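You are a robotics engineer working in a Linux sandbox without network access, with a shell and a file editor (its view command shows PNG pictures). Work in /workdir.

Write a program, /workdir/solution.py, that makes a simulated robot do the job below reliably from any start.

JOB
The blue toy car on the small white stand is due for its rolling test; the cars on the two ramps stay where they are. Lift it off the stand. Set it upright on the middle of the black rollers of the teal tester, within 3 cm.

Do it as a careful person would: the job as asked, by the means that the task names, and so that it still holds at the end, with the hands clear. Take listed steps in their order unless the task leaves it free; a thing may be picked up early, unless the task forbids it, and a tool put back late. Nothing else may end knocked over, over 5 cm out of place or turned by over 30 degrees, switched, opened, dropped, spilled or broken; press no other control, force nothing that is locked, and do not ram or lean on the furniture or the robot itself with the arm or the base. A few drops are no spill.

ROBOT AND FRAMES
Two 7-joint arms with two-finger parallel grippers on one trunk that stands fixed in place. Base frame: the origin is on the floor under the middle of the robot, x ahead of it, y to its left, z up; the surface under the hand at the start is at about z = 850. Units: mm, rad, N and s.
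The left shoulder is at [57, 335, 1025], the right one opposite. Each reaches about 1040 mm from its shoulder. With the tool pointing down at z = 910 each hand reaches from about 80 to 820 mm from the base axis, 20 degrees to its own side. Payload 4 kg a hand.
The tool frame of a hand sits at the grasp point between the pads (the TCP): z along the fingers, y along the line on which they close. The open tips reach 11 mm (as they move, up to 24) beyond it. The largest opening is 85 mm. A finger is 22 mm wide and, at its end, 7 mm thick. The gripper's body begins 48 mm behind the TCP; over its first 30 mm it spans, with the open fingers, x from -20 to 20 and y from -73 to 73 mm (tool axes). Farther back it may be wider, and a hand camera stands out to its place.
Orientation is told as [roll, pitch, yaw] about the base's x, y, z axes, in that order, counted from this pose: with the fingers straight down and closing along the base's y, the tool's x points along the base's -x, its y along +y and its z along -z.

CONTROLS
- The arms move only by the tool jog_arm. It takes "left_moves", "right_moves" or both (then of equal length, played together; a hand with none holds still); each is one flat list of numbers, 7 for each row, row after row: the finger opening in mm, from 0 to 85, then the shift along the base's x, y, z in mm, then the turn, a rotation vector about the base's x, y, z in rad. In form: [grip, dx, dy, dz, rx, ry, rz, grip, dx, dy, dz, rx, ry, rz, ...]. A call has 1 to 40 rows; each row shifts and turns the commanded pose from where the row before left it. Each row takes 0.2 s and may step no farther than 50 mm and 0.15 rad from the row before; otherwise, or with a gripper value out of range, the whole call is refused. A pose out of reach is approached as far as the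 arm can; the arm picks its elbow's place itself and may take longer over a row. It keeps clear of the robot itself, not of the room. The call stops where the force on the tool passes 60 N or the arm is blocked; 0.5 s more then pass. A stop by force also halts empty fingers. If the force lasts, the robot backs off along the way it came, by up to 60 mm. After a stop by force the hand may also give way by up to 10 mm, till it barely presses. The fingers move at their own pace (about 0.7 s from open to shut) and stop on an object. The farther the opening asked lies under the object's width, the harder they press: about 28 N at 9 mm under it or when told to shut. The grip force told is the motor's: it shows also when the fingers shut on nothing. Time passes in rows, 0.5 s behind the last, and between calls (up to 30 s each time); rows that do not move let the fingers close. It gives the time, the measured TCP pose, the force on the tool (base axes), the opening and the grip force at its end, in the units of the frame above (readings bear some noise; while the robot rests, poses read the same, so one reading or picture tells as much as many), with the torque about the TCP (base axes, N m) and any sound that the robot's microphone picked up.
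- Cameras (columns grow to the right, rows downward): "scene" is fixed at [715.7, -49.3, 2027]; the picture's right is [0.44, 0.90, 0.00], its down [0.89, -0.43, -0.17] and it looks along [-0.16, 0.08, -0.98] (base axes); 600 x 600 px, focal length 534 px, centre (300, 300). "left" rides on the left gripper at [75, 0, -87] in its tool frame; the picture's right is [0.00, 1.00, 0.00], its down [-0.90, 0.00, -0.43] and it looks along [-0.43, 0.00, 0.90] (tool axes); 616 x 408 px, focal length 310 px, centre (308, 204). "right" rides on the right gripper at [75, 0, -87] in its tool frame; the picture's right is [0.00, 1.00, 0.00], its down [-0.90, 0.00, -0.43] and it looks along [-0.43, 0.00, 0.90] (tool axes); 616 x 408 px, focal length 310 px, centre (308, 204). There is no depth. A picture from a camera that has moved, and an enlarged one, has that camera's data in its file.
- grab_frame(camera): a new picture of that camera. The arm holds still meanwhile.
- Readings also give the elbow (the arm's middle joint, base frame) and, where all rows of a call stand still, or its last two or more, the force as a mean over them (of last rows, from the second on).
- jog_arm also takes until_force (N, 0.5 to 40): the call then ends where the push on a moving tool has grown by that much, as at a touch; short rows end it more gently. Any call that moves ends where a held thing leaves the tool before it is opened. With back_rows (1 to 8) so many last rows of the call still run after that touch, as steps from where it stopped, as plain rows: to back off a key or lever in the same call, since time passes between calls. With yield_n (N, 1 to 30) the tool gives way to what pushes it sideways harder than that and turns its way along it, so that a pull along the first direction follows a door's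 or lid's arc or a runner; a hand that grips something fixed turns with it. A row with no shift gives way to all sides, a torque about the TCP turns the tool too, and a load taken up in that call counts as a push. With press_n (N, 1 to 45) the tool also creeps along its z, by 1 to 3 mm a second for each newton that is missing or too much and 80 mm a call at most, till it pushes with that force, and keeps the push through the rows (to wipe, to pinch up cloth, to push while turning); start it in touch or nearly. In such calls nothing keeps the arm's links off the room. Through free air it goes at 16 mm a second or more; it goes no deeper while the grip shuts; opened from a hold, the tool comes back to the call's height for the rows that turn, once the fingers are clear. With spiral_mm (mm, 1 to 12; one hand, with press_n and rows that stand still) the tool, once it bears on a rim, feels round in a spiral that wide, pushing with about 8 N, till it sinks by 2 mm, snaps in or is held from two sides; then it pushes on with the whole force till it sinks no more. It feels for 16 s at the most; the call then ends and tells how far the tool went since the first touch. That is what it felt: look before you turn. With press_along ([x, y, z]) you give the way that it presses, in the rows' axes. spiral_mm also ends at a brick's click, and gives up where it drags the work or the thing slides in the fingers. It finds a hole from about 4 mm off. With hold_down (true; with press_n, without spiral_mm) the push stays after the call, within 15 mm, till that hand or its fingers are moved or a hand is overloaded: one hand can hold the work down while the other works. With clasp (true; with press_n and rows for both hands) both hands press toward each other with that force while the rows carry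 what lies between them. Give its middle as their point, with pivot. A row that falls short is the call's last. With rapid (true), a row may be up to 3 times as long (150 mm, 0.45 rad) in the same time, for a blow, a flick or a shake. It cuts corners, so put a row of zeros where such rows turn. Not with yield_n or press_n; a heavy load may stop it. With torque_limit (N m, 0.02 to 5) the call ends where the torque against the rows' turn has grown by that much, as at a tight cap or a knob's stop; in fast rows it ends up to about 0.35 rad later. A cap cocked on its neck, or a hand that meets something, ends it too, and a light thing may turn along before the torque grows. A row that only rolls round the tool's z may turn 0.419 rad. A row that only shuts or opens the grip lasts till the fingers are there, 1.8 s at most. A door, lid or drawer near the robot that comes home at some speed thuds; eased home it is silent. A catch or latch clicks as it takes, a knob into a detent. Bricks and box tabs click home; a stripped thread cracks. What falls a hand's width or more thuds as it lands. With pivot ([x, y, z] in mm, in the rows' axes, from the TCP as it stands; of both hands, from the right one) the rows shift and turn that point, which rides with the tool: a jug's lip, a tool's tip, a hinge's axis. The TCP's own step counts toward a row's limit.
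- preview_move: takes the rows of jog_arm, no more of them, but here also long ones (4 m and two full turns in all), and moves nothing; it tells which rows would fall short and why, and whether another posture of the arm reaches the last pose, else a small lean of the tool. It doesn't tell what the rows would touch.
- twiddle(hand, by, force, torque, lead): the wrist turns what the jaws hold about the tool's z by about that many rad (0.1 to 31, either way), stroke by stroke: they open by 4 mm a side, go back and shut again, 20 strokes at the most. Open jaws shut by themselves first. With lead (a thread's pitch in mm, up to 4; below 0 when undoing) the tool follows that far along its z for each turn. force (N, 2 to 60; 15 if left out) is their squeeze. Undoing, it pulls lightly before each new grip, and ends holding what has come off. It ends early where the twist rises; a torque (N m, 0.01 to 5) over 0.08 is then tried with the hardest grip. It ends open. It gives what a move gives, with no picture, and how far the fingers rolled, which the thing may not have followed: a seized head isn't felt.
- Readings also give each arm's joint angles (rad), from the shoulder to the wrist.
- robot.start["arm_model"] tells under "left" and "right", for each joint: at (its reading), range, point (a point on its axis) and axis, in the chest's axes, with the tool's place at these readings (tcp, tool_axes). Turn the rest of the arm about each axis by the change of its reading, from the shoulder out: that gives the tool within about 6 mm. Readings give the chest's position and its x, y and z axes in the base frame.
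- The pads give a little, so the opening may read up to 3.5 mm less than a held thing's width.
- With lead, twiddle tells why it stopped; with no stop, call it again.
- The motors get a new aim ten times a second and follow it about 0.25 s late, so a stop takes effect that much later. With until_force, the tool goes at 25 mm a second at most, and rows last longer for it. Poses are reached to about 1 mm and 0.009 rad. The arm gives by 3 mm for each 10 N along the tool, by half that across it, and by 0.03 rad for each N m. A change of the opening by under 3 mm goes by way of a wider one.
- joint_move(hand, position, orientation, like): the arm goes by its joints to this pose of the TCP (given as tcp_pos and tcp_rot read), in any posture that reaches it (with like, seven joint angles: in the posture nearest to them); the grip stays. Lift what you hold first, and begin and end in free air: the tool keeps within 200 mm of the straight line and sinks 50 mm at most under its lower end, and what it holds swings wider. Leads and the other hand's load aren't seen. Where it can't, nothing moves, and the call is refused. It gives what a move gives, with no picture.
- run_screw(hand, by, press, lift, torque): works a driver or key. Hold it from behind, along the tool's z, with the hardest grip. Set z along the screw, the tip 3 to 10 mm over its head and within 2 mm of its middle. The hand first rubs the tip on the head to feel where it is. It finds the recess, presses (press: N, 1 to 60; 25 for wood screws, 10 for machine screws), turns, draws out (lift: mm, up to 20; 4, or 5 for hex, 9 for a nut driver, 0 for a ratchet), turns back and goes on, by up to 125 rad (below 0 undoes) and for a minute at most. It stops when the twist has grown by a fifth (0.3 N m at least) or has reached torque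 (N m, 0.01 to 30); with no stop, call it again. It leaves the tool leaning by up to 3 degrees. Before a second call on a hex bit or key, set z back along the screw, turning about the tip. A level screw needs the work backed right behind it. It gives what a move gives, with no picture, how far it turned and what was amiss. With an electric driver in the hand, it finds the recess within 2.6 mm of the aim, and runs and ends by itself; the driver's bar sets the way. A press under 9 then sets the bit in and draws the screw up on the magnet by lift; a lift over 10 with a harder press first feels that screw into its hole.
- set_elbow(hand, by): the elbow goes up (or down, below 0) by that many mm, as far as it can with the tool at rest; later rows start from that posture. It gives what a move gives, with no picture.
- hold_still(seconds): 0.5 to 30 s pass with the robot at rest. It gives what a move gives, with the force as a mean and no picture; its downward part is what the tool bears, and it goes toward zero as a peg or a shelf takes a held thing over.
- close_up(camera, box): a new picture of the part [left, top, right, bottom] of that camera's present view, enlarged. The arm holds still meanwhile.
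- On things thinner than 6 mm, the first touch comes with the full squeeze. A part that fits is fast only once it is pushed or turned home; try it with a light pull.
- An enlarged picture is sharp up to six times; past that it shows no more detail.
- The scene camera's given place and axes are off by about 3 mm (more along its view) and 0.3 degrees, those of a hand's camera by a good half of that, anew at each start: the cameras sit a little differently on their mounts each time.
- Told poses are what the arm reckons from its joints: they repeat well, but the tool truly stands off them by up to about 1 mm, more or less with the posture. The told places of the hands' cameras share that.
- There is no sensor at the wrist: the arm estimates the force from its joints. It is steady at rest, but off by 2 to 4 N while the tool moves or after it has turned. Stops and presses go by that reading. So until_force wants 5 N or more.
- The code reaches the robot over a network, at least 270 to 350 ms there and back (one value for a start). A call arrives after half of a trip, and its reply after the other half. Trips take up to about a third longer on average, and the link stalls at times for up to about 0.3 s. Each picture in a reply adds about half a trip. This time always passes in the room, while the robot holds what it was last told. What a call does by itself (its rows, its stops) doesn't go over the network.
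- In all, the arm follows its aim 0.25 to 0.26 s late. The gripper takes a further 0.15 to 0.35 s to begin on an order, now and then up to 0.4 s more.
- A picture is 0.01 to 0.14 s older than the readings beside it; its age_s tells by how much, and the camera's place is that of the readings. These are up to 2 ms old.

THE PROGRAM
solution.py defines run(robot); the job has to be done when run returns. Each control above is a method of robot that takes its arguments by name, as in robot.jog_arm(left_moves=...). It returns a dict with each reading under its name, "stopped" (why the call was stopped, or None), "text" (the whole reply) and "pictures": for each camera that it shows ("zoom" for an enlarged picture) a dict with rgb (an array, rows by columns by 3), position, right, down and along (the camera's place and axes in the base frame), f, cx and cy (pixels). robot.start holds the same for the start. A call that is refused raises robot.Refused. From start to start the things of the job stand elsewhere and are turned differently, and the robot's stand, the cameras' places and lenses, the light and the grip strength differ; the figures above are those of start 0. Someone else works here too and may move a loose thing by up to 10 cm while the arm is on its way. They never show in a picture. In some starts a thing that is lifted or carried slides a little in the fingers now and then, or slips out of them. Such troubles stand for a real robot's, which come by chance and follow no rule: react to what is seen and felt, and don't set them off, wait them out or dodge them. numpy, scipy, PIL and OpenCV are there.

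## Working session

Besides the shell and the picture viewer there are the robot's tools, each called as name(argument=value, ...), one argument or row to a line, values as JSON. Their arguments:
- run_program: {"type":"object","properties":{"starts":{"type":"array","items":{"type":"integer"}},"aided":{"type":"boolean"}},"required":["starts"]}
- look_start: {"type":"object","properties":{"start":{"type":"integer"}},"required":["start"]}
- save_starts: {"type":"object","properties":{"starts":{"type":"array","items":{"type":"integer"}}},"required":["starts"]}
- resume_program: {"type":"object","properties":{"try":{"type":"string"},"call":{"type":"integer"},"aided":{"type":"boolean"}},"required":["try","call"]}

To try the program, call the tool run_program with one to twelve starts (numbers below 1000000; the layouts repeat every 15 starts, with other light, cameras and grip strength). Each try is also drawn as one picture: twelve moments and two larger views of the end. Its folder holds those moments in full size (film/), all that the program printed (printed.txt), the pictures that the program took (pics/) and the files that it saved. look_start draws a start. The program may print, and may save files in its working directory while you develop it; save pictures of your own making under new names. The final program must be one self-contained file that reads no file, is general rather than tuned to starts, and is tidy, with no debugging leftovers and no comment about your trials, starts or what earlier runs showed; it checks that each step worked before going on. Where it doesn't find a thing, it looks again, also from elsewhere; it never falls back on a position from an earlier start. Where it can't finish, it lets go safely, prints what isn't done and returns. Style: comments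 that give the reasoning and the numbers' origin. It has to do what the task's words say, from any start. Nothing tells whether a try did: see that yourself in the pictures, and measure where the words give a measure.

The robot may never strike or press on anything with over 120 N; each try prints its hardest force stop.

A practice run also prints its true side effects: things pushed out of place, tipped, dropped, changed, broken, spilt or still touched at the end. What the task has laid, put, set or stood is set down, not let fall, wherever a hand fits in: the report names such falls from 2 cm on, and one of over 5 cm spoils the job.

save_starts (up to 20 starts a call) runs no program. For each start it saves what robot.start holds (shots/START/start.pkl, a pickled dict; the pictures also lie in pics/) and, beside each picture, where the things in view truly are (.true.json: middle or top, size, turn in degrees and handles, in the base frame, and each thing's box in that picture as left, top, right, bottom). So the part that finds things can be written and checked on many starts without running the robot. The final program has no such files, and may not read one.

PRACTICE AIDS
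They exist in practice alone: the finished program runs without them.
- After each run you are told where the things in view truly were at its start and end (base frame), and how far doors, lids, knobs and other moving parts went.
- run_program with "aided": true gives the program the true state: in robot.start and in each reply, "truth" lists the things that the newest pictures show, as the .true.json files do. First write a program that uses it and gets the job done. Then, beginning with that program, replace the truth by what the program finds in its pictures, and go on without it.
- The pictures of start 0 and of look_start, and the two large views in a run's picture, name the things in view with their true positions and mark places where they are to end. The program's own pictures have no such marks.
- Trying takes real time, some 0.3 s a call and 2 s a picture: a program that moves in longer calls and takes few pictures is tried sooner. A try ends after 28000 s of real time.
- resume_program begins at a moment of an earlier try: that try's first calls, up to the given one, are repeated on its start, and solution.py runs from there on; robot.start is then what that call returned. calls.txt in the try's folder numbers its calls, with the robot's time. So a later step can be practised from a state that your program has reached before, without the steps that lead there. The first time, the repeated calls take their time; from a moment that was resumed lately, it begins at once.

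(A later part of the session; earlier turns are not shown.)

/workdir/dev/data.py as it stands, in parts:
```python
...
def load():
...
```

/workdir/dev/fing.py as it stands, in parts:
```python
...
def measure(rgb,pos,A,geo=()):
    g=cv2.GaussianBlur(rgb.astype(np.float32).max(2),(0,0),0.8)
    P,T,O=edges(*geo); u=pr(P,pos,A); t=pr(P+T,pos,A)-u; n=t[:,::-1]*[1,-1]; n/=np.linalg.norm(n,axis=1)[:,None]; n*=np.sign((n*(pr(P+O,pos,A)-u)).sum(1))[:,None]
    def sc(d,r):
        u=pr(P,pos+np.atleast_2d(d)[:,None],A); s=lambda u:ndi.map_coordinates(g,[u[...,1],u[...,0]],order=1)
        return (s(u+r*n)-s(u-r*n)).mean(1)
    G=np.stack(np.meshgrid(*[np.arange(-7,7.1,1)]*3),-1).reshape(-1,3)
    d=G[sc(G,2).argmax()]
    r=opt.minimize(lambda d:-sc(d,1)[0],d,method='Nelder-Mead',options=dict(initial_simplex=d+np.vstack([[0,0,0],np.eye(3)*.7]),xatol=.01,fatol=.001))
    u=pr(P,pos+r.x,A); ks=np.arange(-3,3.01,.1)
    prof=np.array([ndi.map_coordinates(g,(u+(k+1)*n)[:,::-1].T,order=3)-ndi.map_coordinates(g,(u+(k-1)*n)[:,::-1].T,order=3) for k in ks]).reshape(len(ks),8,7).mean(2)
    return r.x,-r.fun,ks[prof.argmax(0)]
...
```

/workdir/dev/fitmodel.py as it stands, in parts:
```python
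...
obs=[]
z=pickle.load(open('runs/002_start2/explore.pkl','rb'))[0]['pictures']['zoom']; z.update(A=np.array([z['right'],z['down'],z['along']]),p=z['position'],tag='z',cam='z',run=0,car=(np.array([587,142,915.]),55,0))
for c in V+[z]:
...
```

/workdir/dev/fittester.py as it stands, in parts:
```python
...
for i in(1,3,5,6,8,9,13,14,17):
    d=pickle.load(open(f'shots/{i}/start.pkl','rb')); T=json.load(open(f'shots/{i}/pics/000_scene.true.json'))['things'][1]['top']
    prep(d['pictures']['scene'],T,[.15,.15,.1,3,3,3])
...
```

```bash
cd /workdir; cat > solution.py <<'EOF'
"""Move the blue toy car from its stand onto the rollers of the teal tester.

The scene camera finds the car and the tester roughly; the working hand's camera then measures
them by fitting their shapes to their coloured outlines. The hand grips the car across its doors,
checks by eye how it hangs in the fingers, sets it down by touch and looks at the result.

Poses are 4 x 4 matrices in the base frame. Lengths are in mm, angles in degrees unless named.
"""
import cv2
import numpy as np
from numpy.linalg import inv, norm
from scipy import ndimage, optimize
from scipy.spatial.transform import Rotation


class GiveUp(Exception):
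    """The job cannot go on; the message tells why."""


# ---------------------------------------------------------------------------------------- poses

def shift(x, y, z):
    pose = np.eye(4)
    pose[:3, 3] = x, y, z
    return pose


def turn(x=0.0, y=0.0, z=0.0):
    """The turn by this rotation vector."""
    pose = np.eye(4)
    pose[:3, :3] = cv2.Rodrigues(np.radians([x, y, z]))[0]
    return pose


def place(pose):
    return pose[:3, 3]


def carried(pose, points):
    """Points given in the frame of a pose, in the base frame."""
    return np.asarray(points, float) @ pose[:3, :3].T + place(pose)


def heading(pose):
    return np.degrees(np.arctan2(pose[1, 0], pose[0, 0]))


def tilt(pose):
    return np.degrees(np.arccos(np.clip(pose[2, 2], -1, 1)))


def at_height(pose, z):
    return shift(0, 0, z - pose[2, 3]) @ pose


def way(start, end):
    """The shift and the rotation vector (rad) from one pose to another, in base axes."""
    spin = Rotation.from_matrix(end[:3, :3] @ start[:3, :3].T).as_rotvec()
    return place(end) - place(start), spin


def close_to(a, b, mm, degrees):
    step, spin = way(a, b)
    return norm(step) < mm and np.degrees(norm(spin)) < degrees


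def leaning(lean):
    """The tool with its fingers down, leant so that they point toward +x."""
    return turn(y=180 - lean)


# --------------------------------------------------------------------------------------- shapes

def ring(front, rear, half_width, z_front, z_rear, corner_x, corner_y):
    """Points round a rectangle with rounded corners; a few such rings span a convex body."""
    arc = np.linspace(0, np.pi / 2, 7)
    return np.vstack([
        np.c_[x - outward * corner_x * (1 - np.cos(arc)),
              side * (half_width - corner_y * (1 - np.sin(arc))), np.full(len(arc), z)]
        for x, z, outward in ((front, z_front, -1), (rear, z_rear, 1)) for side in (-1, 1)])


BENCH_Z = 850  # given; only a first guess for the fits, which measure heights themselves

# The car, 164 x 84 x 54, as triangulated from pictures. Origin in the middle of the body, x toward
# the rear, z up.
ROOF = np.vstack([ring(-4.8, 35.2, 28.5, 27.8, 23.9, 12, 6),
                  ring(-5.6, 40.2, 27.9, 30.3, 29.9, 11, 6)])
CAR = np.vstack([ring(-80.6, 81.4, 38.1, -23, -23, 16, 22),
                 ring(-80.8, 80.2, 39.9, -5, 4.4, 15.5, 20),
                 ring(-77.8, 80.8, 40.2, 0, 0, 19, 18),
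                 ring(-64.1, 59.3, 32.2, 9.5, 18, 13, 15), ROOF])
SCREWS = np.array([[-33.2, 0, 12.4], [23.8, 0, 31.5]])  # the red heads on bonnet and roof
RIDE_HEIGHT = 34  # of the origin over the bottom of the tyres

# The tester's teal housing and rails, measured likewise. Origin on the deck in the middle of the
# rollers, x away from the buttons. Each axle of the car has a pair of rollers, 50 from the middle.
TESTER = np.vstack([ring(-196.8, 96.2, 66.8, -39, -39, 4, 4),
                    ring(-196.8, 96.2, 66.8, -16.4, -16.4, 4, 4),
                    ring(-94.9, 96.3, 65.1, 8.9, 8.9, 3, 3)])
DECK_HEIGHT = 49  # over the bench
TESTER_TOP = 17   # the blocks on the rails, over the deck
SEAT_HEIGHT = 35  # the car's origin over the deck, with its wheels between the rollers

# The hand camera's given mount: its right, down and viewing axes and its place in the tool frame.
MOUNT = shift(75, 0, -87.2) @ turn(y=-25.5) @ turn(z=90)

# Edges of an open finger pad that the hand camera sees against the room, in the tool frame: from,
# to, outward. The pad is 22 wide and 7 thick and ends 11 beyond the TCP, with rounded corners.
PAD_EDGES = [((10.2, 44, 9.1), (10.2, 48.5, 9.1), (0, 0, 1)),
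             ((7, 42.6, 11.3), (-6, 42.6, 11.3), (0, 0, 1)),
             ((-11, 42.6, 5), (-11, 42.6, -5), (-1, 0, 0)),
             ((-11, 42.6, -7), (-11, 42.6, -20), (-1, 0, 0))]


# --------------------------------------------------------------------------------------- seeing

# An outline is described by how far it extends in each of these directions of the picture. That
# depends only on its convex hull, so windows, wheel arches and highlights do not matter.
DIRECTIONS = np.array([[np.cos(a), np.sin(a)] for a in np.radians(np.arange(0, 360, 7.5))])


def patches(mask, least=12):
    """The pixels (column, row) of each connected patch, largest first, specks left out."""
    mask = cv2.morphologyEx(mask.astype(np.uint8), cv2.MORPH_CLOSE, np.ones((3, 3)))
    mask = cv2.morphologyEx(mask, cv2.MORPH_OPEN, np.ones((3, 3)))
    labels, _ = ndimage.label(mask)
    found = [np.c_[columns, rows] for rows, columns
             in ndimage.value_indices(labels, ignore_value=0).values() if len(rows) >= least]
    return sorted(found, key=len, reverse=True)


class View:
    """A picture, its camera, and its patches of the colours that matter."""

    def __init__(self, picture):
        self.camera = shift(*picture["position"])
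        self.camera[:3, :3] = Rotation.from_matrix(
            np.c_[picture["right"], picture["down"], picture["along"]]).as_matrix()
        self.focal = picture["f"]
        self.centre = np.array([picture["cx"], picture["cy"]]) - 0.5  # to pixel middles
        self.size = np.array(picture["rgb"].shape[1::-1])

        # The pale bench fills most of the bright part of any view. Dividing by its colour takes
        # out the camera's cast and exposure.
        rgb = cv2.GaussianBlur(picture["rgb"].astype(np.float32), (0, 0), 0.7)
        high, low = rgb.max(2), rgb.min(2)
        pale = (low > 0.68 * high) & (high < 250) & (high > 0.5 * np.percentile(high, 95))
        white = np.median(rgb[pale], axis=0) if pale.any() else np.float32(200)
        hue, colour, self.light = cv2.split(cv2.cvtColor(rgb / white, cv2.COLOR_RGB2HSV))

        # The paint then has the hue 209, the tester 190 and the roof 46.
        lit = self.light > 0.22
        self.blue = patches(lit & (hue > 200) & (hue < 222) & (colour > 0.45))
        self.teal = patches(lit & (hue > 170) & (hue < 200) & (colour > 0.22))
        self.yellow = patches(lit & (hue > 32) & (hue < 70) & (colour > 0.28))
        self.red = patches(lit & ((hue > 335) | (hue < 12)) & (colour > 0.4))

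    def project(self, points):
        local = (points - place(self.camera)) @ self.camera[:3, :3]
        return self.centre + self.focal * local[..., :2] / np.maximum(local[..., 2:], 1)

    def on_level(self, pixels, z):
        """Where the rays of these pixels come down to a height; far off if they never do."""
        rays = np.c_[(pixels - self.centre) / self.focal, np.ones(len(pixels))]
        rays = rays @ self.camera[:3, :3].T
        return place(self.camera) + rays * (z - self.camera[2, 3]) / np.minimum(rays[:, 2:], -0.01)

    def pixel_size(self, point):
        return max((point - place(self.camera)) @ self.camera[:3, 2], 1) / self.focal

    def inside(self, pixels):
        return ((pixels > 2) & (pixels < self.size - 3)).all(axis=-1)

    def extents(self, pixels):
        """How far the pixels extend in each direction, and where the frame does not cut them."""
        along = pixels @ DIRECTIONS.T
        return along.max(0), self.inside(pixels[along.argmax(0)])

    def within(self, found, points, margin):
        """Those patches whose middle lies in the outline of these points, give or take mm."""
        hull = cv2.convexHull(self.project(points).astype(np.float32))
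        limit = -margin / self.pixel_size(points.mean(0))
        return [p for p in found if cv2.pointPolygonTest(hull, tuple(p.mean(0)), True) > limit]


def fit(view, guess, slack, outlines, marks=()):
    """The pose at which shapes best match their pixels, and the misfit (about 1 if they do).

    outlines pairs each shape with its pixels; marks are points that show as red spots. slack says
    how far the guess may be off: along its x, y and z, then about them.
    """
    seen = [(shape, *view.extents(cv2.convexHull(pixels.astype(np.int32))[:, 0]))
            for shape, pixels in outlines]
    noise = 0.7 + 0.4 / view.pixel_size(place(guess))  # px: blur, plus 0.4 mm for the shapes
    spots = []

    def moved(by):
        return guess @ shift(*by[:3]) @ turn(*by[3:])

    def gaps(pose):
        found = [2 * (view.project(carried(pose, mark)) - spot) for mark, spot in spots]
        for shape, extents, whole in seen:
            expected, visible = view.extents(view.project(carried(pose, shape)))
            found.append((expected - extents - 0.3) * (whole & visible))  # 0.3: a pixel's rim
        return np.concatenate(found) / noise

    def residuals(by, tolerance):
        gap = gaps(moved(by))  # gaps beyond the tolerance count less: a finger may hide a part
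        return np.r_[gap / (1 + (gap / tolerance) ** 2) ** 0.35, by / slack]

    by = optimize.least_squares(residuals, np.zeros(6), x_scale=slack, args=[8], max_nfev=30).x
    for mark in marks:
        expected = view.project(carried(moved(by), mark))
        middles = [(p.min(0) + p.max(0)) / 2 for p in view.red]
        spots += [(mark, spot) for spot in middles  # a screw's head has a radius of 4.5
                  if norm(spot - expected) * view.pixel_size(place(guess)) < 4.5][:1]
    by = optimize.least_squares(residuals, by, x_scale=slack, args=[1.5], max_nfev=30).x
    gap = np.abs(gaps(moved(by)))
    gap = gap[gap > 0]
    return moved(by), np.minimum(gap, 10).mean() if len(gap) >= 12 else np.inf


def long_axis(points):
    """The heading in which points on a level spread most."""
    x, y = np.linalg.eigh(np.cov(points[:, :2].T))[1][:, 1]
    return np.degrees(np.arctan2(y, x))


GOOD_FIT = 2.0  # outlines that miss by twice their noise on average belong to something else
LEVEL = np.array([30, 30, 10, 0.1, 0.1, 20])   # slack of a thing that stands level
ANYHOW = np.array([30, 30, 15, 15, 15, 20])    # of one that may lie in any way
GRIPPED = np.array([10, 1, 10, 0.5, 4, 0.5])   # flat pads let a thing only slide and pitch


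def fit_tester(view, guess):
    """The tester's pose near a guess, or None."""
    pose = guess
    for margin in (40, 10):  # the black blocks cut the teal rails into several patches
        parts = view.within(view.teal, carried(pose, TESTER), margin)
        if not parts:
            return None
        pose, misfit = fit(view, pose, LEVEL, [(TESTER, np.vstack(parts))])

    def brightness(xs, z):
        spots = view.project(carried(pose, [(x, y, z) for x in xs for y in range(-30, 31, 10)]))
        return np.median(ndimage.map_coordinates(view.light, spots.T[::-1], order=1))

    # The outline is much the same either way round; black rollers beside a pale deck settle it.
    rollers, deck = brightness((-63, -37, 37, 63), 4), brightness((-8, 0, 8), 0)
    return pose if misfit < GOOD_FIT and rollers < 0.55 * deck else None


def find_tester(view):
    """The tester's pose anywhere in a view, or None."""
    z = BENCH_Z + DECK_HEIGHT
    parts = [view.on_level(patch, z) for patch in view.teal]
    for part in parts[:3]:
        # No part is farther from another than the housing is long.
        points = np.vstack([p for p in parts if norm(p.mean(0) - part.mean(0)) < 290])
        for flip in (0, 180):  # most of the teal is at the end with the buttons
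            guess = shift(*points.mean(0)) @ turn(z=long_axis(points) + flip) @ shift(85, 0, 0)
            pose = fit_tester(view, guess)
            if pose is not None:
                return pose
    return None


def fit_car(view, guess, slack):
    """The car's pose near a guess, and its misfit."""
    body = view.within(view.blue, carried(guess, CAR), 3)
    if not body:
        return guess, np.inf
    roof = view.within(view.yellow, carried(guess, ROOF), 12)[:1]
    outlines = [(CAR, np.vstack(body + roof))] + [(ROOF, pixels) for pixels in roof]
    return fit(view, guess, slack, outlines, SCREWS)


def fit_resting_car(view, guesses):
    """The pose of a car that is not held, from the best of some guesses, or None."""
    fits = [fit_car(view, fit_car(view, guess, ANYHOW)[0], ANYHOW) for guess in guesses]
    pose, misfit = min(fits, key=lambda found: found[1])
    if misfit >= GOOD_FIT:
        return None
    # One view tells tilt less well than place, so a level pose is taken if it fits about as well.
    level, level_misfit = fit_car(view, shift(*place(pose)) @ turn(z=heading(pose)), LEVEL)
    return level if level_misfit < misfit + 0.15 else pose


def find_car(view, near=None):
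    """The pose of the car that stands alone, or None: those on the ramps stand in close rows.

    With near, a pose at which it was last seen, it has to lie within 300 of that, as it will
    after being moved by 10 cm or after a fall. Without it, the whole car has to be in view.
    """
    z = BENCH_Z + 60
    blobs = []
    for patch in view.blue:
        points = view.on_level(patch, z)
        middle = np.median(points, axis=0)
        if len(patch) * view.pixel_size(middle) ** 2 > 1200:  # mm2: a tenth of a car from above
            blobs.append((patch, points, middle))
    for patch, points, middle in blobs:
        wanted = view.inside(patch).all() if near is None else norm(middle - place(near)) < 300
        alone = not any(110 < norm(other - middle) < 260 for _, _, other in blobs)
        if wanted and alone:
            for rolls in ((0,), (-90, 90, 180)):
                pose = fit_resting_car(view, [
                    shift(*middle) @ turn(z=long_axis(points) + flip) @ turn(x=roll)
                    for flip in (0, 180) for roll in rolls])
                if pose is not None:
                    return pose
    return None


def mount_error(view, brightest):
    """How far a hand's camera sits off its given mount, in tool axes.

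    The open fingers clear the car by 2 a side, and the mount is off by as much. But the pads' place
    on the tool is known: the true mount is the one that puts their edges where dark meets bright.
    """
    tool = view.camera @ inv(MOUNT)
    points, normals = [], []
    for edge in PAD_EDGES:
        for side in (-1, 1):
            start, end, outward = np.array(edge) * [1, side, 1]
            a, b, out = view.project(carried(tool, [start, end, start + outward]))
            normal = np.array([a[1] - b[1], b[0] - a[0]]) / norm(b - a)
            points += list(np.linspace(start, end, 7))
            normals += [normal * np.sign(normal @ (out - a))] * 7
    points, normals = np.array(points), np.array(normals)

    def contrast(errors, span):
        pixels = view.project(carried(tool, points - errors[..., None, :]))
        outer, inner = (ndimage.map_coordinates(brightest, (pixels + s * normals).T[::-1], order=1)
                        for s in (span, -span))
        return (outer - inner).mean(0)

    grid = np.mgrid[-7:8, -7:8, -7:8].reshape(3, -1).T  # four times the usual error
    rough = grid[contrast(grid, 2).argmax()]
    return optimize.minimize(lambda error: -contrast(error, 1), rough, method="Nelder-Mead",
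                             options={"initial_simplex": rough + 0.7 * np.eye(4, 3)}).x


# --------------------------------------------------------------------------------------- moving

OPEN, SHUT = 85, 0
MAX_ROWS = 40    # of one call
ROW_TURN = 0.1   # rad; 0.15 are allowed
FAST, STEADY, SLOW = 35, 22, 5  # mm a row: in free air, with the car, feeling for a touch


class Hand:
    """One arm with its gripper and camera."""

    def __init__(self, robot, side):
        self.robot, self.side = robot, side
        self.outward = 1 if side == "left" else -1
        self.opening = OPEN
        self.pose = self._read(robot.start)
        self.brightest = View(robot.start["pictures"][side]).light
        self.mount_error = np.zeros(3)

    def _read(self, reply):
        """Note the fingers' width and return the measured pose."""
        self.width = reply[f"{self.side}_grip_width"]
        roll, pitch, yaw = np.degrees(reply[f"{self.side}_tcp_rot"])
        return (shift(*reply[f"{self.side}_tcp_pos"])
                @ turn(z=yaw) @ turn(y=pitch) @ turn(x=roll) @ leaning(0))

    def _moves(self, rows):
        return {f"{self.side}_moves": [float(v) for row in rows for v in (self.opening, *row)]}

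    def _legs(self, poses):
        return [np.concatenate(way(a, b)) for a, b in zip((self.pose, *poses), poses)]

    def can_reach(self, *poses):
        reply = self.robot.preview_move(**self._moves(self._legs(poses)))
        return "fall short" not in reply["text"]

    def move(self, *poses, step=FAST, **options):
        """Go through the poses in straight lines; tell whether the hand got to the last."""
        rows = []
        for leg in self._legs(poses):
            count = int(max(norm(leg[:3]) / step, norm(leg[3:]) / ROW_TURN)) + 1
            rows += [leg / count] * count
        for first in range(0, len(rows), MAX_ROWS):
            reply = self.robot.jog_arm(**self._moves(rows[first:first + MAX_ROWS]), **options)
            if reply["stopped"]:
                break
        measured = self._read(reply)
        arrived = not reply["stopped"] and close_to(measured, poses[-1], 5, 3)
        self.pose = poses[-1] if arrived else measured  # the next rows count from here
        return arrived

    def set_fingers(self, opening):
        self.opening = opening
        self._read(self.robot.jog_arm(**self._moves([np.zeros(6)])))

    def look(self):
        """A new view from this hand, with the camera's mount corrected."""
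        view = View(self.robot.grab_frame(camera=self.side)["pictures"][self.side])
        # Counting the next move from this very reading cancels the arm's own error of place.
        self.pose = view.camera @ inv(MOUNT)
        if self.width > OPEN - 0.5:
            # Only the fingers stay dark in all views, so dark things behind them drop out.
            self.brightest = np.maximum(self.brightest, view.light)
            self.mount_error = mount_error(view, np.minimum(self.brightest, 1))
        view.camera = self.pose @ shift(*self.mount_error) @ MOUNT
        return view


# -------------------------------------------------------------------------------------- the job

TRAVEL_Z = BENCH_Z + 240  # fingertips clear the bench's tallest thing, a screwdriver of 213
SHOULDER = np.array([57, 335])  # the left one, given
LEANS = (30, 40, 15)  # straight down, the tester is out of reach; past 40 the camera gets too low
CLEARANCE = 20        # under the carried tyres, enough for the car to slide a little
ATTEMPTS = 6


def grips():
    """Tool poses in the car's frame that hold it across the doors, the best first.

    The pads go as deep as they can, since the car may slide: their tips end 15 under the TCP and
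    the stand's lips 24 under the car's origin. From the rear the gripper's body leans over the
    roof, so the TCP has to stay farther back and higher.
    """
    for end in (shift(0, 0, -6), shift(10, 0, -2) @ turn(z=180)):
        for lean in LEANS:
            yield end @ leaning(lean)


def backed_off(tool, distance):
    return tool @ shift(0, 0, -distance)


class Job:
    def __init__(self, robot):
        self.robot = robot
        self.hands = [Hand(robot, "right"), Hand(robot, "left")]
        self.hand = self.hands[0]
        self.tester = None
        self.car = None   # where it was last seen
        self.held = None  # its pose in the tool's frame while it is gripped

    def do(self):
        first_view = View(self.robot.start["pictures"]["scene"])
        self.tester = self.search("the tester", find_tester, first_view)
        self.car = self.search("the car on the stand", find_car, first_view)
        self.hand, idle = self.hands if self.tester[1, 3] < 0 else self.hands[::-1]
        self.park(idle)
        self.measure_tester()
        for _ in range(ATTEMPTS):
            if self.pick() and self.carry():
                self.set_down()
            self.let_go()
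            self.locate_car()
            if self.car_is_seated():
                off = norm(place(inv(self.tester) @ self.car)[:2])
                print(f"Done: the car stands on the rollers, {off:.0f} mm from their middle.")
                return
            print("The car is not on the rollers yet; trying again from where it is now.")
        raise GiveUp(f"{ATTEMPTS} attempts failed")

    # Looking.

    def travel(self, target):
        """Bring the empty hand to a pose by a way over everything on the bench."""
        hand = self.hand
        path = [target]
        if norm(way(hand.pose, target)[0][:2]) > 120:
            path = [at_height(p, TRAVEL_Z) for p in (hand.pose, target) if p[2, 3] < TRAVEL_Z] + path
        return hand.can_reach(*path) and hand.move(*path)

    def park(self, hand):
        """Swing a hand out to its own side, away from the work and the scene camera's view."""
        shoulder = SHOULDER * [1, hand.outward]
        x, y = place(hand.pose)[:2] - shoulder
        bearing = np.degrees(np.arctan2(y, x))
        if bearing * hand.outward < 15:
            # Turned outward by this much, the wrist stays as far from its stops as at the start.
            yaw = 45 if hand.side == "left" else -45
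            spot = place(shift(*shoulder, TRAVEL_Z + 40) @ turn(z=20 * hand.outward) @ shift(300, 0, 0))
            lifted = at_height(hand.pose, max(hand.pose[2, 3], TRAVEL_Z))
            if not hand.move(lifted, shift(*spot) @ turn(z=yaw) @ leaning(0)):
                print(f"The {hand.side} hand did not get all the way aside.")

    def scene_view(self):
        return View(self.robot.grab_frame(camera="scene")["pictures"]["scene"])

    def search(self, name, find, first_view):
        """Look for a thing: in this view, from above with the arms aside, then with the hand."""
        def views():
            yield first_view
            yield self.scene_view()
            for hand in self.hands:
                self.park(hand)
            yield self.scene_view()
            shoulder = shift(*SHOULDER * [1, self.hand.outward], TRAVEL_Z + 40)
            for bearing in (0, 25, 50):
                swung = shoulder @ turn(z=-bearing * self.hand.outward)
                if self.travel(swung @ shift(560, 0, 0) @ leaning(15)):
                    yield self.hand.look()

        for view in views():
            pose = find(view)
            if pose is not None:
                return pose
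        raise GiveUp(f"{name} is nowhere to be seen")

    def measure_tester(self):
        """The rails leave the car 8 a side, less than the scene camera may be off: look closer."""
        middle = self.tester @ shift(-50, 0, 0)  # of the whole housing
        if middle[0, 0] < 0:
            middle = middle @ turn(z=180)
        for back, lean in ((105, 15), (130, 22), (80, 10)):  # all of it shows above the fingers
            if self.travel(at_height(middle @ shift(-back, 0, 0) @ leaning(lean), TRAVEL_Z)):
                pose = fit_tester(self.hand.look(), self.tester)
                if pose is not None:
                    self.tester = pose
                    return
        raise GiveUp("the hand's camera does not see the tester's rollers free")

    def locate_car(self):
        """Find the car anew; it may have been moved or have fallen since the last look."""
        view, last = self.hand.look(), self.car
        self.car = fit_resting_car(view, [last])
        if self.car is None:
            self.car = self.search("the car", lambda v: find_car(v, last), view)

    def locate_held_car(self):
        """See how the car hangs in the fingers; tell whether it is still there."""
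        if self.hand.width < 60:  # the doors are 81 apart
            self.held = None
            return False
        view = self.hand.look()
        self.car = self.hand.pose @ self.held
        pose, misfit = fit_car(view, fit_car(view, self.car, GRIPPED)[0], GRIPPED)
        if misfit < GOOD_FIT:
            self.car, self.held = pose, inv(self.hand.pose) @ pose
        return True

    def car_is_seated(self):
        """Level, in line and with the wheels down between the rollers: far inside the 3 cm."""
        car = inv(self.tester) @ self.car
        x, y, z = place(car)
        in_line = abs(car[1, 0]) < np.sin(np.radians(10))
        return np.hypot(x, y) < 12 and abs(z - SEAT_HEIGHT) < 6 and tilt(car) < 6 and in_line

    # Handling.

    def seat(self, held):
        """The car's pose on the rollers, whichever way round has the fingers pointing ahead."""
        seats = [self.tester @ shift(0, 0, SEAT_HEIGHT) @ turn(z=flip) for flip in (0, 180)]
        return min(seats, key=lambda seat: (seat @ inv(held))[0, 0])

    def carry_path(self, car, held):
        """Tool poses that lift the car just over the tester's top and bring it over its seat."""
        z = self.tester[2, 3] + TESTER_TOP + CLEARANCE + RIDE_HEIGHT
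        return [at_height(pose, z) @ inv(held) for pose in (car, self.seat(held))]

    def choose_grip(self):
        for grip in grips():
            tool, held = self.car @ grip, inv(grip)
            if self.hand.can_reach(backed_off(tool, 170), tool, *self.carry_path(self.car, held),
                                   self.seat(held) @ grip):
                return grip
        raise GiveUp("the arm cannot reach both the car and the tester")

    def pick(self):
        """Grip the car across its doors; tell whether the fingers hold it."""
        hand = self.hand
        if tilt(self.car) > 45:
            raise GiveUp("the car lies on its side")
        grip, planned = self.choose_grip(), self.car
        # From 170 the camera sees the car even if it was moved. At 50 the fingertips are just
        # over its shoulders; the hand looks and corrects until it is lined up there.
        if not self.travel(backed_off(self.car @ grip, 170)):
            return False
        for _ in range(5):
            self.locate_car()
            if not close_to(self.car, planned, 40, 20):
                return False
            hover = backed_off(self.car @ grip, 50)
            sideways = abs((inv(hover) @ hand.pose)[1, 3])
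            if sideways < 1.0 and close_to(hand.pose, hover, 4, 2):
                break
            if not hand.move(hover, step=STEADY):
                return False
        # 8 N is twice what the force reading is off by in motion.
        if not hand.move(hover, self.car @ grip, step=SLOW, until_force=8):
            if not close_to(hand.pose, self.car @ grip, 6, 3):
                return False
        hand.set_fingers(SHUT)
        self.held = inv(grip)
        return hand.width > 60

    def carry(self):
        """Lift the car and bring it over the rollers; tell whether it is there, in the fingers."""
        for leg in (0, 1):
            arrived = self.hand.move(self.carry_path(self.car, self.held)[leg], step=STEADY)
            self.car = self.hand.pose @ self.held
            if not (self.locate_held_car() and arrived):
                return False
        return True

    def set_down(self):
        """Lower the car until the rollers push back; 4 more than needed make sure of the touch."""
        over = self.carry_path(self.car, self.held)[1]
        seated = self.seat(self.held) @ inv(self.held)
        over = at_height(over, min(over[2, 3], self.hand.pose[2, 3]))
        self.hand.move(over, shift(0, 0, -4) @ seated, step=SLOW, until_force=6)
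        self.car = self.hand.pose @ self.held

    def let_go(self):
        hand = self.hand
        if hand.opening != OPEN:
            hand.set_fingers(OPEN)
        self.held = None
        distance = 170 - (inv(hand.pose) @ self.car)[2, 3]
        if distance > 30:
            hand.move(backed_off(hand.pose, distance), step=STEADY)


def run(robot):
    job = Job(robot)
    try:
        job.do()
    except (GiveUp, robot.Refused) as reason:
        print(f"Not done: the car is not set on the rollers ({reason}).")
EOF
cat > dev/offline.py <<'EOF'
import sys,pickle,json,time,glob; sys.path.insert(0,'.')
from solution import *
np.set_printoptions(suppress=True,precision=1,linewidth=200)
E=[]
for f in sorted(glob.glob('shots/*/start.pkl')):
    d=pickle.load(open(f,'rb')); T=json.load(open(f.replace('start.pkl','pics/000_scene.true.json')))['things']
    t=time.process_time(); v=View(d['pictures']['scene']); a=find_tester(v); b=find_car(v); t=time.process_time()-t
    if a is None or b is None: print(f,'FAIL',a is None,b is None); continue
    E.append(np.r_[place(a)-T[1]['top'],heading(a),place(b)-T[0]['centre'],heading(b)-55,tilt(b),t])
E=np.array(E); print(len(E),'mean',E.mean(0),'\nmax',np.abs(E).max(0))
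EOF
python3 dev/offline.py
cat > dev/off2.py <<'EOF'
import sys,pickle,json,time,glob; sys.path.insert(0,'.')
from solution import *
np.set_printoptions(suppress=True,precision=1,linewidth=200)
class Fake:
    def grab_frame(s,camera): return s.next
res={}
for f in sorted(glob.glob('runs/004*/explore.pkl')):
    o=pickle.load(open(f,'rb')); R=Fake(); R.start=o[0]; h=Hand(R,'right'); held=inv(shift(0,0,-5)@leaning(30))
    for r in o[1:]:
        R.next=r; h.width=r['state']['right_grip_width']; t=time.process_time(); v=h.look()
        if r['tag']=='tester':
            T=shift(*[t for t in o[0]['truth'] if t['name']=='tester rollers'][0]['top']); p=fit_tester(v,T@shift(8,-8,8)@turn(z=2)); m=0
        else:
            c=[t for t in r['truth'] if t['name']=='toy car'][0]; T=shift(*c['centre'])@turn(z=c['yaw']+90)
            if r['tag'] in('shut','lift','over','set'): p,m=fit_car(v,fit_car(v,h.pose@held,GRIPPED)[0],GRIPPED)
            elif r['tag']=='down': continue
            else:
                p=find_car(v,T) if r['tag'] in('car','end') else fit_resting_car(v,[T@shift(4,-3,4)@turn(z=2)]); m=fit_car(v,p,LEVEL)[1] if p is not None else 0
        res.setdefault(r['tag'],[]).append('FAIL' if p is None else f"{place(inv(T)@p)} {np.degrees(way(np.eye(4),inv(T)@p)[1])} m{m:.2f} t{time.process_time()-t:.1f}"+(f" {h.mount_error}" if r['tag'] in('tester','hover') else ''))
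for k,v in res.items(): print(k); print('  '+'\n  '.join(v))
EOF
python3 dev/off2.py
```

```text
20 mean [ -45.7   -2.1   -4.7   89.     0.3   -1.4    2.1 -180.6    5.2    0.3] 
max [100.8   9.8  19.1 178.7   9.6  10.9  32.  184.1  16.    0.4]
tester
  [ 0.7 -2.6 -0.8] [0.  0.  0.1] m0.00 t0.1 [-0.4  1.1  2.9]
  [2.3 0.4 0.1] [ 0.   0.  -0.2] m0.00 t0.1 [-1.8  1.3  3.1]
  [ 0.6 -1.   0.5] [0.  0.  0.3] m0.00 t0.1 [ 1.2 -1.6 -0.1]
  [ 2.4  2.6 -1.5] [ 0.   0.  -0.5] m0.00 t0.1 [0.5 0.7 2.2]
  [ 2.8 -2.6 -0.3] [0.  0.  0.1] m0.00 t0.1 [ 0.8 -0.3  2.1]
  [ 3.2  0.4 -2.9] [0.  0.  0.4] m0.00 t0.1 [-0.9 -1.1  1.8]
car
  [-1.6 -0.3 -1.3] [-0.   0.1 -0.1] m0.39 t0.2
  [ 0.8 -0.8 -0.9] [0.  0.1 0.1] m0.37 t0.3
  [-0.8 -0.1 -0.4] [-0.   0.1  0.1] m0.38 t0.4
  [ 0.3  1.6 -0.5] [ 0.   0.1 -0. ] m0.35 t0.4
  [ 1.1 -2.1 -1.5] [-0.   0.1 -0.1] m0.34 t0.4
  [ 1.   0.2 -1.8] [ 0.   0.1 -0. ] m0.40 t0.3
hover
  [-1.  -0.2 -0. ] [ 0.  -0.  -0.2] m0.18 t0.2 [-0.4  1.1  2.9]
  [ 1.2 -0.5 -1.4] [ 0.  -0.1  0. ] m0.26 t0.2 [-1.8  1.3  3.6]
  [-0.2  0.5 -1. ] [ 0.  -0.1  0. ] m0.21 t0.2 [ 1.2 -1.6 -0. ]
  [ 0.5  1.3 -0.5] [ 0.  -0.1 -0.3] m0.21 t0.2 [0.5 0.8 2.2]
  [ 0.8 -1.8 -1.4] [-0.  -0.1 -0.1] m0.18 t0.2 [ 0.9 -0.3  2.3]
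  [ 0.9  0.5 -1.7] [ 0. -0.  0.] m0.19 t0.2 [-0.9 -1.1  1.8]
shut
  [-0.7  0.  -0.5] [-0.2  0.7 -0.1] m0.78 t0.1
  [ 0.8 -0.   0.3] [-0.1 -2.   0.2] m0.98 t0.1
  [-0.5  1.   1.5] [-1.5 -2.8 -0.2] m1.43 t0.2
  [-0.   1.6  1.3] [-0.2 -1.8 -0.2] m1.08 t0.1
  [ 0.1 -1.2  1.1] [-1.3 -2.6 -0.5] m1.06 t0.1
  [ 0.7 -0.  -0.6] [-0.1 -1.1 -0.4] m0.87 t0.1
lift
  [-0.4  0.8 -2. ] [-0.2  2.6  0.2] m4.03 t0.1
  [ 0.8 -0.6  0.3] [-0.  -1.8  0. ] m1.01 t0.1
  [-1.4  0.4  3.4] [-2.6 -3.4 -1.1] m1.34 t0.2
  [ 0.6  1.6 -0. ] [ 0.4 -0.3 -0.1] m1.28 t0.2
  [ 0.4 -1.7  0.7] [-0.2 -1.4 -1. ] m1.02 t0.1
  [ 1.3  1.  -1. ] [ 0.2 -2.8  0.4] m0.60 t0.1
over
  [-1.8 -1.1  3.2] [ 0.2 -2.5  0. ] m1.38 t0.1
  [-0.3 -0.4  0.3] [-0.1 -1.4 -0.2] m1.15 t0.1
  [-1.3  0.5  0.6] [-0.2 -1.6  0.2] m0.87 t0.1
  [-1.6  1.1  0.7] [-0.1 -1.7 -0.1] m1.03 t0.2
  [ 0.3 -0.7 -1.3] [ 0.7 -5.  -0.4] m0.49 t0.1
  [-0.3  1.2 -1.8] [ 0.4 -2.7  0.2] m0.60 t0.1
set
  [-2.1 -1.5  3. ] [ 0.  -2.7 -0.3] m0.94 t0.1
  [0.  0.1 0.3] [-0.  -1.6 -0.1] m0.95 t0.1
  [-1.4 -0.1  0.3] [ 0.2 -1.   0.1] m0.77 t0.1
  [-1.5  0.8  1. ] [ 0.3 -1.7 -0.3] m0.60 t0.1
  [ 0.6 -0.  -1.1] [ 0.6  0.  -0.4] m0.68 t0.1
  [-0.3  1.6 -1.3] [0.3 0.3 0.2] m0.69 t0.1
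up
  [-1.9 -1.2  1.3] [0.  0.1 0.1] m0.25 t0.2
  [-0.6  0.4 -0.3] [ 0.   0.  -0.1] m0.30 t0.2
  [-1.4 -0.2  0.1] [ 0.  -0.   0.4] m0.25 t0.2
  [-2.   1.6  0.2] [ 0.1  0.  -0.1] m0.27 t0.2
  [ 0.7 -0.6  0.1] [ 0.   0.  -0.6] m0.35 t0.3
  [-0.3  1.  -0.4] [ 0.   0.  -0.4] m0.34 t0.2
end
  [-3.5 -1.2  1.9] [-0.   0.  -0.3] m0.73 t0.3
  [-1.1  0.1  0.3] [-0.   0.1 -0.5] m0.66 t0.3
  [-2.6 -0.6  1.6] [-0.  0.  0.] m0.66 t0.4
  [-3.   1.7  1. ] [ 0.   0.  -0.2] m0.70 t0.4
  [-0.2 -1.1  1.2] [-0.   0.1 -0.6] m0.66 t0.3
  [-1.6  0.7  0.2] [-0.   0.1 -0.4] m0.75 t0.3
```

```bash
cd /workdir; python3 - <<'EOF'
s=open('solution.py').read()
s=s.replace('''    def brightness(xs, z):
        spots = view.project(carried(pose, [(x, y, z) for x in xs for y in range(-30, 31, 10)]))
        return np.median(ndimage.map_coordinates(view.light, spots.T[::-1], order=1))

    # The outline is much the same either way round; black rollers beside a pale deck settle it.
    rollers, deck = brightness((-63, -37, 37, 63), 4), brightness((-8, 0, 8), 0)
    return pose if misfit < GOOD_FIT and rollers < 0.55 * deck else None
''','''    def brightness(x, z):
        spots = view.project(carried(pose, [(x, y, z) for y in range(-30, 31, 10)]))
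        return np.median(ndimage.map_coordinates(view.light, spots.T[::-1], order=1))

    # The outline is much the same either way round. The four rollers settle it: they are about a
    # quarter as bright as the deck between them, the teal nearly two thirds.
    black = max(brightness(x, 4) for x in (-63, -37, 37, 63)) < 0.5 * brightness(0, 0)
    return pose if misfit < GOOD_FIT and black else None
''')
s=s.replace('''    return fit(view, guess, slack, outlines, SCREWS)
''','''    pose, misfit = fit(view, guess, slack, outlines, SCREWS)
    # The body alone fits either way round, so a roof that should be in plain view has to be there.
    from_above = (inv(pose) @ view.camera)[2, 3] > 60
    if not roof and from_above and view.inside(view.project(carried(pose, ROOF))).all():
        return pose, np.inf
    return pose, misfit
''')
open('solution.py','w').write(s)
EOF
python3 dev/offline.py
cat > dev/t.py <<'EOF'
import sys,pickle,glob; sys.path.insert(0,'.')
from solution import *
from PIL import Image
ims=[]
for f,k in(('20',6),('22',5),('4',6)):
    r=pickle.load(open(f'runs/004_start{f}/explore.pkl','rb'))[k]; v=View(r['pictures']['right']); im=r['pictures']['right']['rgb'].copy()
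    for P,c in((v.blue,(255,0,255)),(v.yellow,(255,0,0)),(v.red,(0,255,0))):
        for p in P:
            m=np.zeros(im.shape[:2],np.uint8); m[p[:,1],p[:,0]]=1; cv2.drawContours(im,cv2.findContours(m,cv2.RETR_LIST,cv2.CHAIN_APPROX_NONE)[0],-1,c,1)
    ims.append(im)
Image.fromarray(np.hstack(ims)).save('dev/a.png')
EOF
python3 dev/t.py
```

```text
20 mean [ 2.2 -2.3 -3.3 -0.  -0.7 -1.  -3.9 -0.2  0.   0.3] 
max [ 8.3  9.8 14.7  0.7  9.3  7.6 16.4  0.7  0.   0.4]
```

View /workdir/dev/a.png

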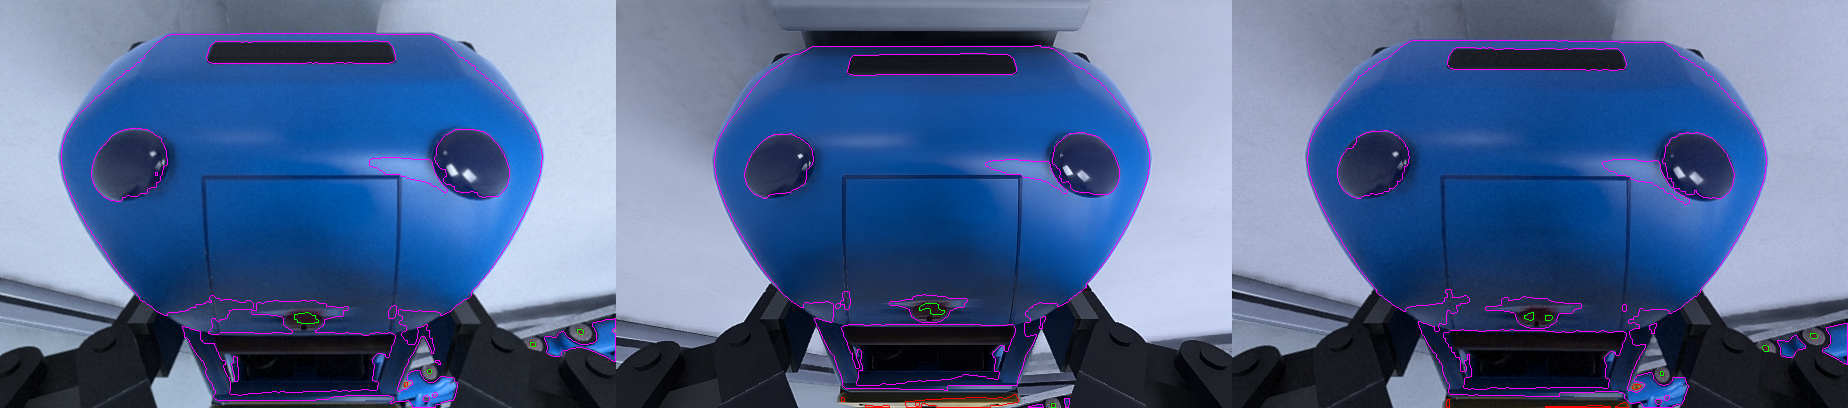

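```bash
cd /workdir; python3 - <<'EOF'
s=open('solution.py').read()
s=s.replace("ring(-4.8, 35.2, 28.5, 27.8, 23.9, 12, 6)","ring(-4.8, 35.2, 28.5, 26.5, 24.5, 11, 6)")
s=s.replace("view.within(view.yellow, carried(guess, ROOF), 12)[:1]","view.within(view.yellow, carried(guess, ROOF), 8)")
s=s.replace("[(ROOF, pixels) for pixels in roof]","([(ROOF, np.vstack(roof))] if roof else [])")
s=s.replace("[10, 1, 10, 0.5, 4, 0.5])  ","[10, 0.5, 10, 0.2, 3, 0.2])")
s=s.replace('''

def fit(view,''','''
    def narrow_to(self, points, margin):
        """Forget all blue and yellow outside the outline of these points, give or take px."""
        hull = cv2.convexHull(self.project(points).round().astype(np.int32))
        region = cv2.fillConvexPoly(np.zeros(self.light.shape, np.uint8), hull, 1)
        region = cv2.polylines(region, [hull], True, 1, 2 * margin) > 0
        for found in (self.blue, self.yellow):
            kept = [pixels[region[pixels[:, 1], pixels[:, 0]]] for pixels in found]
            found[:] = [pixels for pixels in kept if len(pixels)]


def fit(view,''')
s=s.replace('''        pose, misfit = fit_car(view, fit_car(view, self.car, GRIPPED)[0], GRIPPED)
''','''        # The cars on the ramps show right behind this one, which slides out along the fingers.
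        slid = self.hand.pose @ shift(0, 0, 20) @ self.held
        view.narrow_to(np.vstack([carried(self.car, CAR), carried(slid, CAR)]), 10)
        pose, misfit = fit_car(view, fit_car(view, self.car, GRIPPED)[0], GRIPPED)
''')
open('solution.py','w').write(s)
s=open('dev/off2.py').read()
s=s.replace("p,m=fit_car(v,fit_car(v,h.pose@held","v.narrow_to(np.vstack([carried(h.pose@held,CAR),carried(h.pose@shift(0,0,20)@held,CAR)]),10); p,m=fit_car(v,fit_car(v,h.pose@held")
open('dev/off2.py','w').write(s)
EOF
python3 dev/off2.py | sed -n 15,42p
# development wrapper: appended to a copy of the program, logs to a file
cat > dev/trace.py <<'EOF'


# ---- development trace
_log=[]
def _p(P): return None if P is None else f"{np.round(place(P),1).tolist()} h{heading(P):.1f} t{tilt(P):.1f}"
def _wrap(cls,name,after):
    f=getattr(cls,name)
    def g(self,*a,**k):
        r=f(self,*a,**k); _log.append(f"  {name}: {r if isinstance(r,(bool,np.bool_)) else ''} {after(self)}"); return r
    setattr(cls,name,g)
_wrap(Job,'locate_car',lambda s:_p(s.car)); _wrap(Job,'measure_tester',lambda s:_p(s.tester)+str(s.hand.mount_error.round(1)))
_wrap(Job,'locate_held_car',lambda s:f"{_p(s.car)} held {None if s.held is None else np.round(place(s.held),1)}")
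class _R:
    def __init__(s,r): s.r=r; s.start=r.start; s.Refused=r.Refused; s.n=0
    def __getattr__(s,n):
        def g(**k):
            r=getattr(s.r,n)(**k); s.n+=1
            if n in('jog_arm','joint_move'):
                h=k.get('hand') or ('left' if 'left_moves' in k else 'right')
                ex=[l for l in r['text'].split('\n') if not l.startswith(('left','right','chest','time_s'))]
                _log.append(f"{s.n} {r['time_s']} {h[0]} {r[h+'_tcp_pos']} {r[h+'_tcp_rot']} F{r[h+'_contact_force']} w{r[h+'_grip_width']} g{r[h+'_grip_force']} q{np.round(r[h+'_joint angles'],1).tolist()} {[e[:130] for e in ex] or ''}")
            elif n=='preview_move' and 'short' in r['text']: _log.append(f"{s.n} {r['text'][:150]}")
            elif n=='grab_frame' and 'truth' in r: _log.append(f"{s.n} truth {[(t['centre'],t['yaw']+90,t['tilt']) for t in r['truth'] if t['name']=='toy car' and t['centre'][1]<520]}")
            return r
        return g
_run=run
def run(robot):
    try: _run(_R(robot))
    finally: open('trace.txt','w').write('\n'.join(_log)+'\n')
EOF
cp solution.py dev/main.py; cat dev/main.py dev/trace.py > solution.py
```

```text
hover
  [-0.2 -0.2  0.4] [ 0.1  1.  -0.1] m0.35 t0.2 [-0.4  1.1  2.9]
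  [ 1.9 -0.5 -1.2] [0. 0. 0.] m0.39 t0.3 [-1.8  1.3  3.6]
  [ 0.1  0.5 -0.7] [-0.   0.1  0. ] m0.41 t0.2 [ 1.2 -1.6 -0. ]
  [ 0.8  1.3 -0.2] [ 0.   0.1 -0.3] m0.42 t0.4 [0.5 0.8 2.2]
  [ 1.1 -1.8 -1.2] [-0.   0.1 -0.1] m0.47 t0.3 [ 0.9 -0.3  2.3]
  [ 1.5  0.5 -1.5] [-0.   0.1 -0. ] m0.49 t0.3 [-0.9 -1.1  1.8]
shut
  [-0.7  0.  -0.5] [ 0.1  0.7 -0. ] m0.78 t0.2
  [ 0.8 -0.1  0.5] [-0.1 -2.1  0.2] m0.82 t0.1
  [-0.4  0.9  1.4] [-0.4 -2.4 -0. ] m0.90 t0.2
  [0.  1.6 1.2] [ 0.1 -1.7 -0.1] m0.83 t0.1
  [ 0.2 -1.8  0.4] [-0.3 -1.9 -0.9] m0.82 t0.1
  [0.6 0.  0.2] [ 0.1 -1.8 -0.2] m0.97 t0.1
lift
  [-0.5  0.5 -2.1] [0.1 2.7 0. ] m3.82 t0.1
  [ 0.9 -0.4 -0.2] [-0.4 -1.3  0.2] m2.64 t0.2
  [-0.4  1.2 -0.9] [-0.9  0.7  0.6] m1.18 t0.1
  [0.6 2.  0.3] [-0.4 -0.6  0.1] m2.28 t0.1
  [ 0.4 -1.2  0.5] [-0.6 -1.3 -0.6] m2.10 t0.2
  [ 1.2  1.6 -0.4] [-0.2 -2.8  0.8] m1.51 t0.2
over
  [-1.5 -1.2  2.3] [ 0.1 -1.5 -0.2] m1.16 t0.1
  [-0.4 -0.3  0.8] [-0.1 -1.9 -0.2] m1.17 t0.2
  [-1.5  0.5  1.4] [-0.2 -2.4  0.2] m1.07 t0.1
  [-1.7  1.2  1.3] [ 0.  -2.2  0.1] m1.19 t0.1
  [ 0.4 -0.7 -1.1] [ 0.3 -4.7 -0.4] m0.86 t0.2
  [-0.3  1.2 -1.6] [-0.  -2.5  0.1] m0.93 t0.1
```

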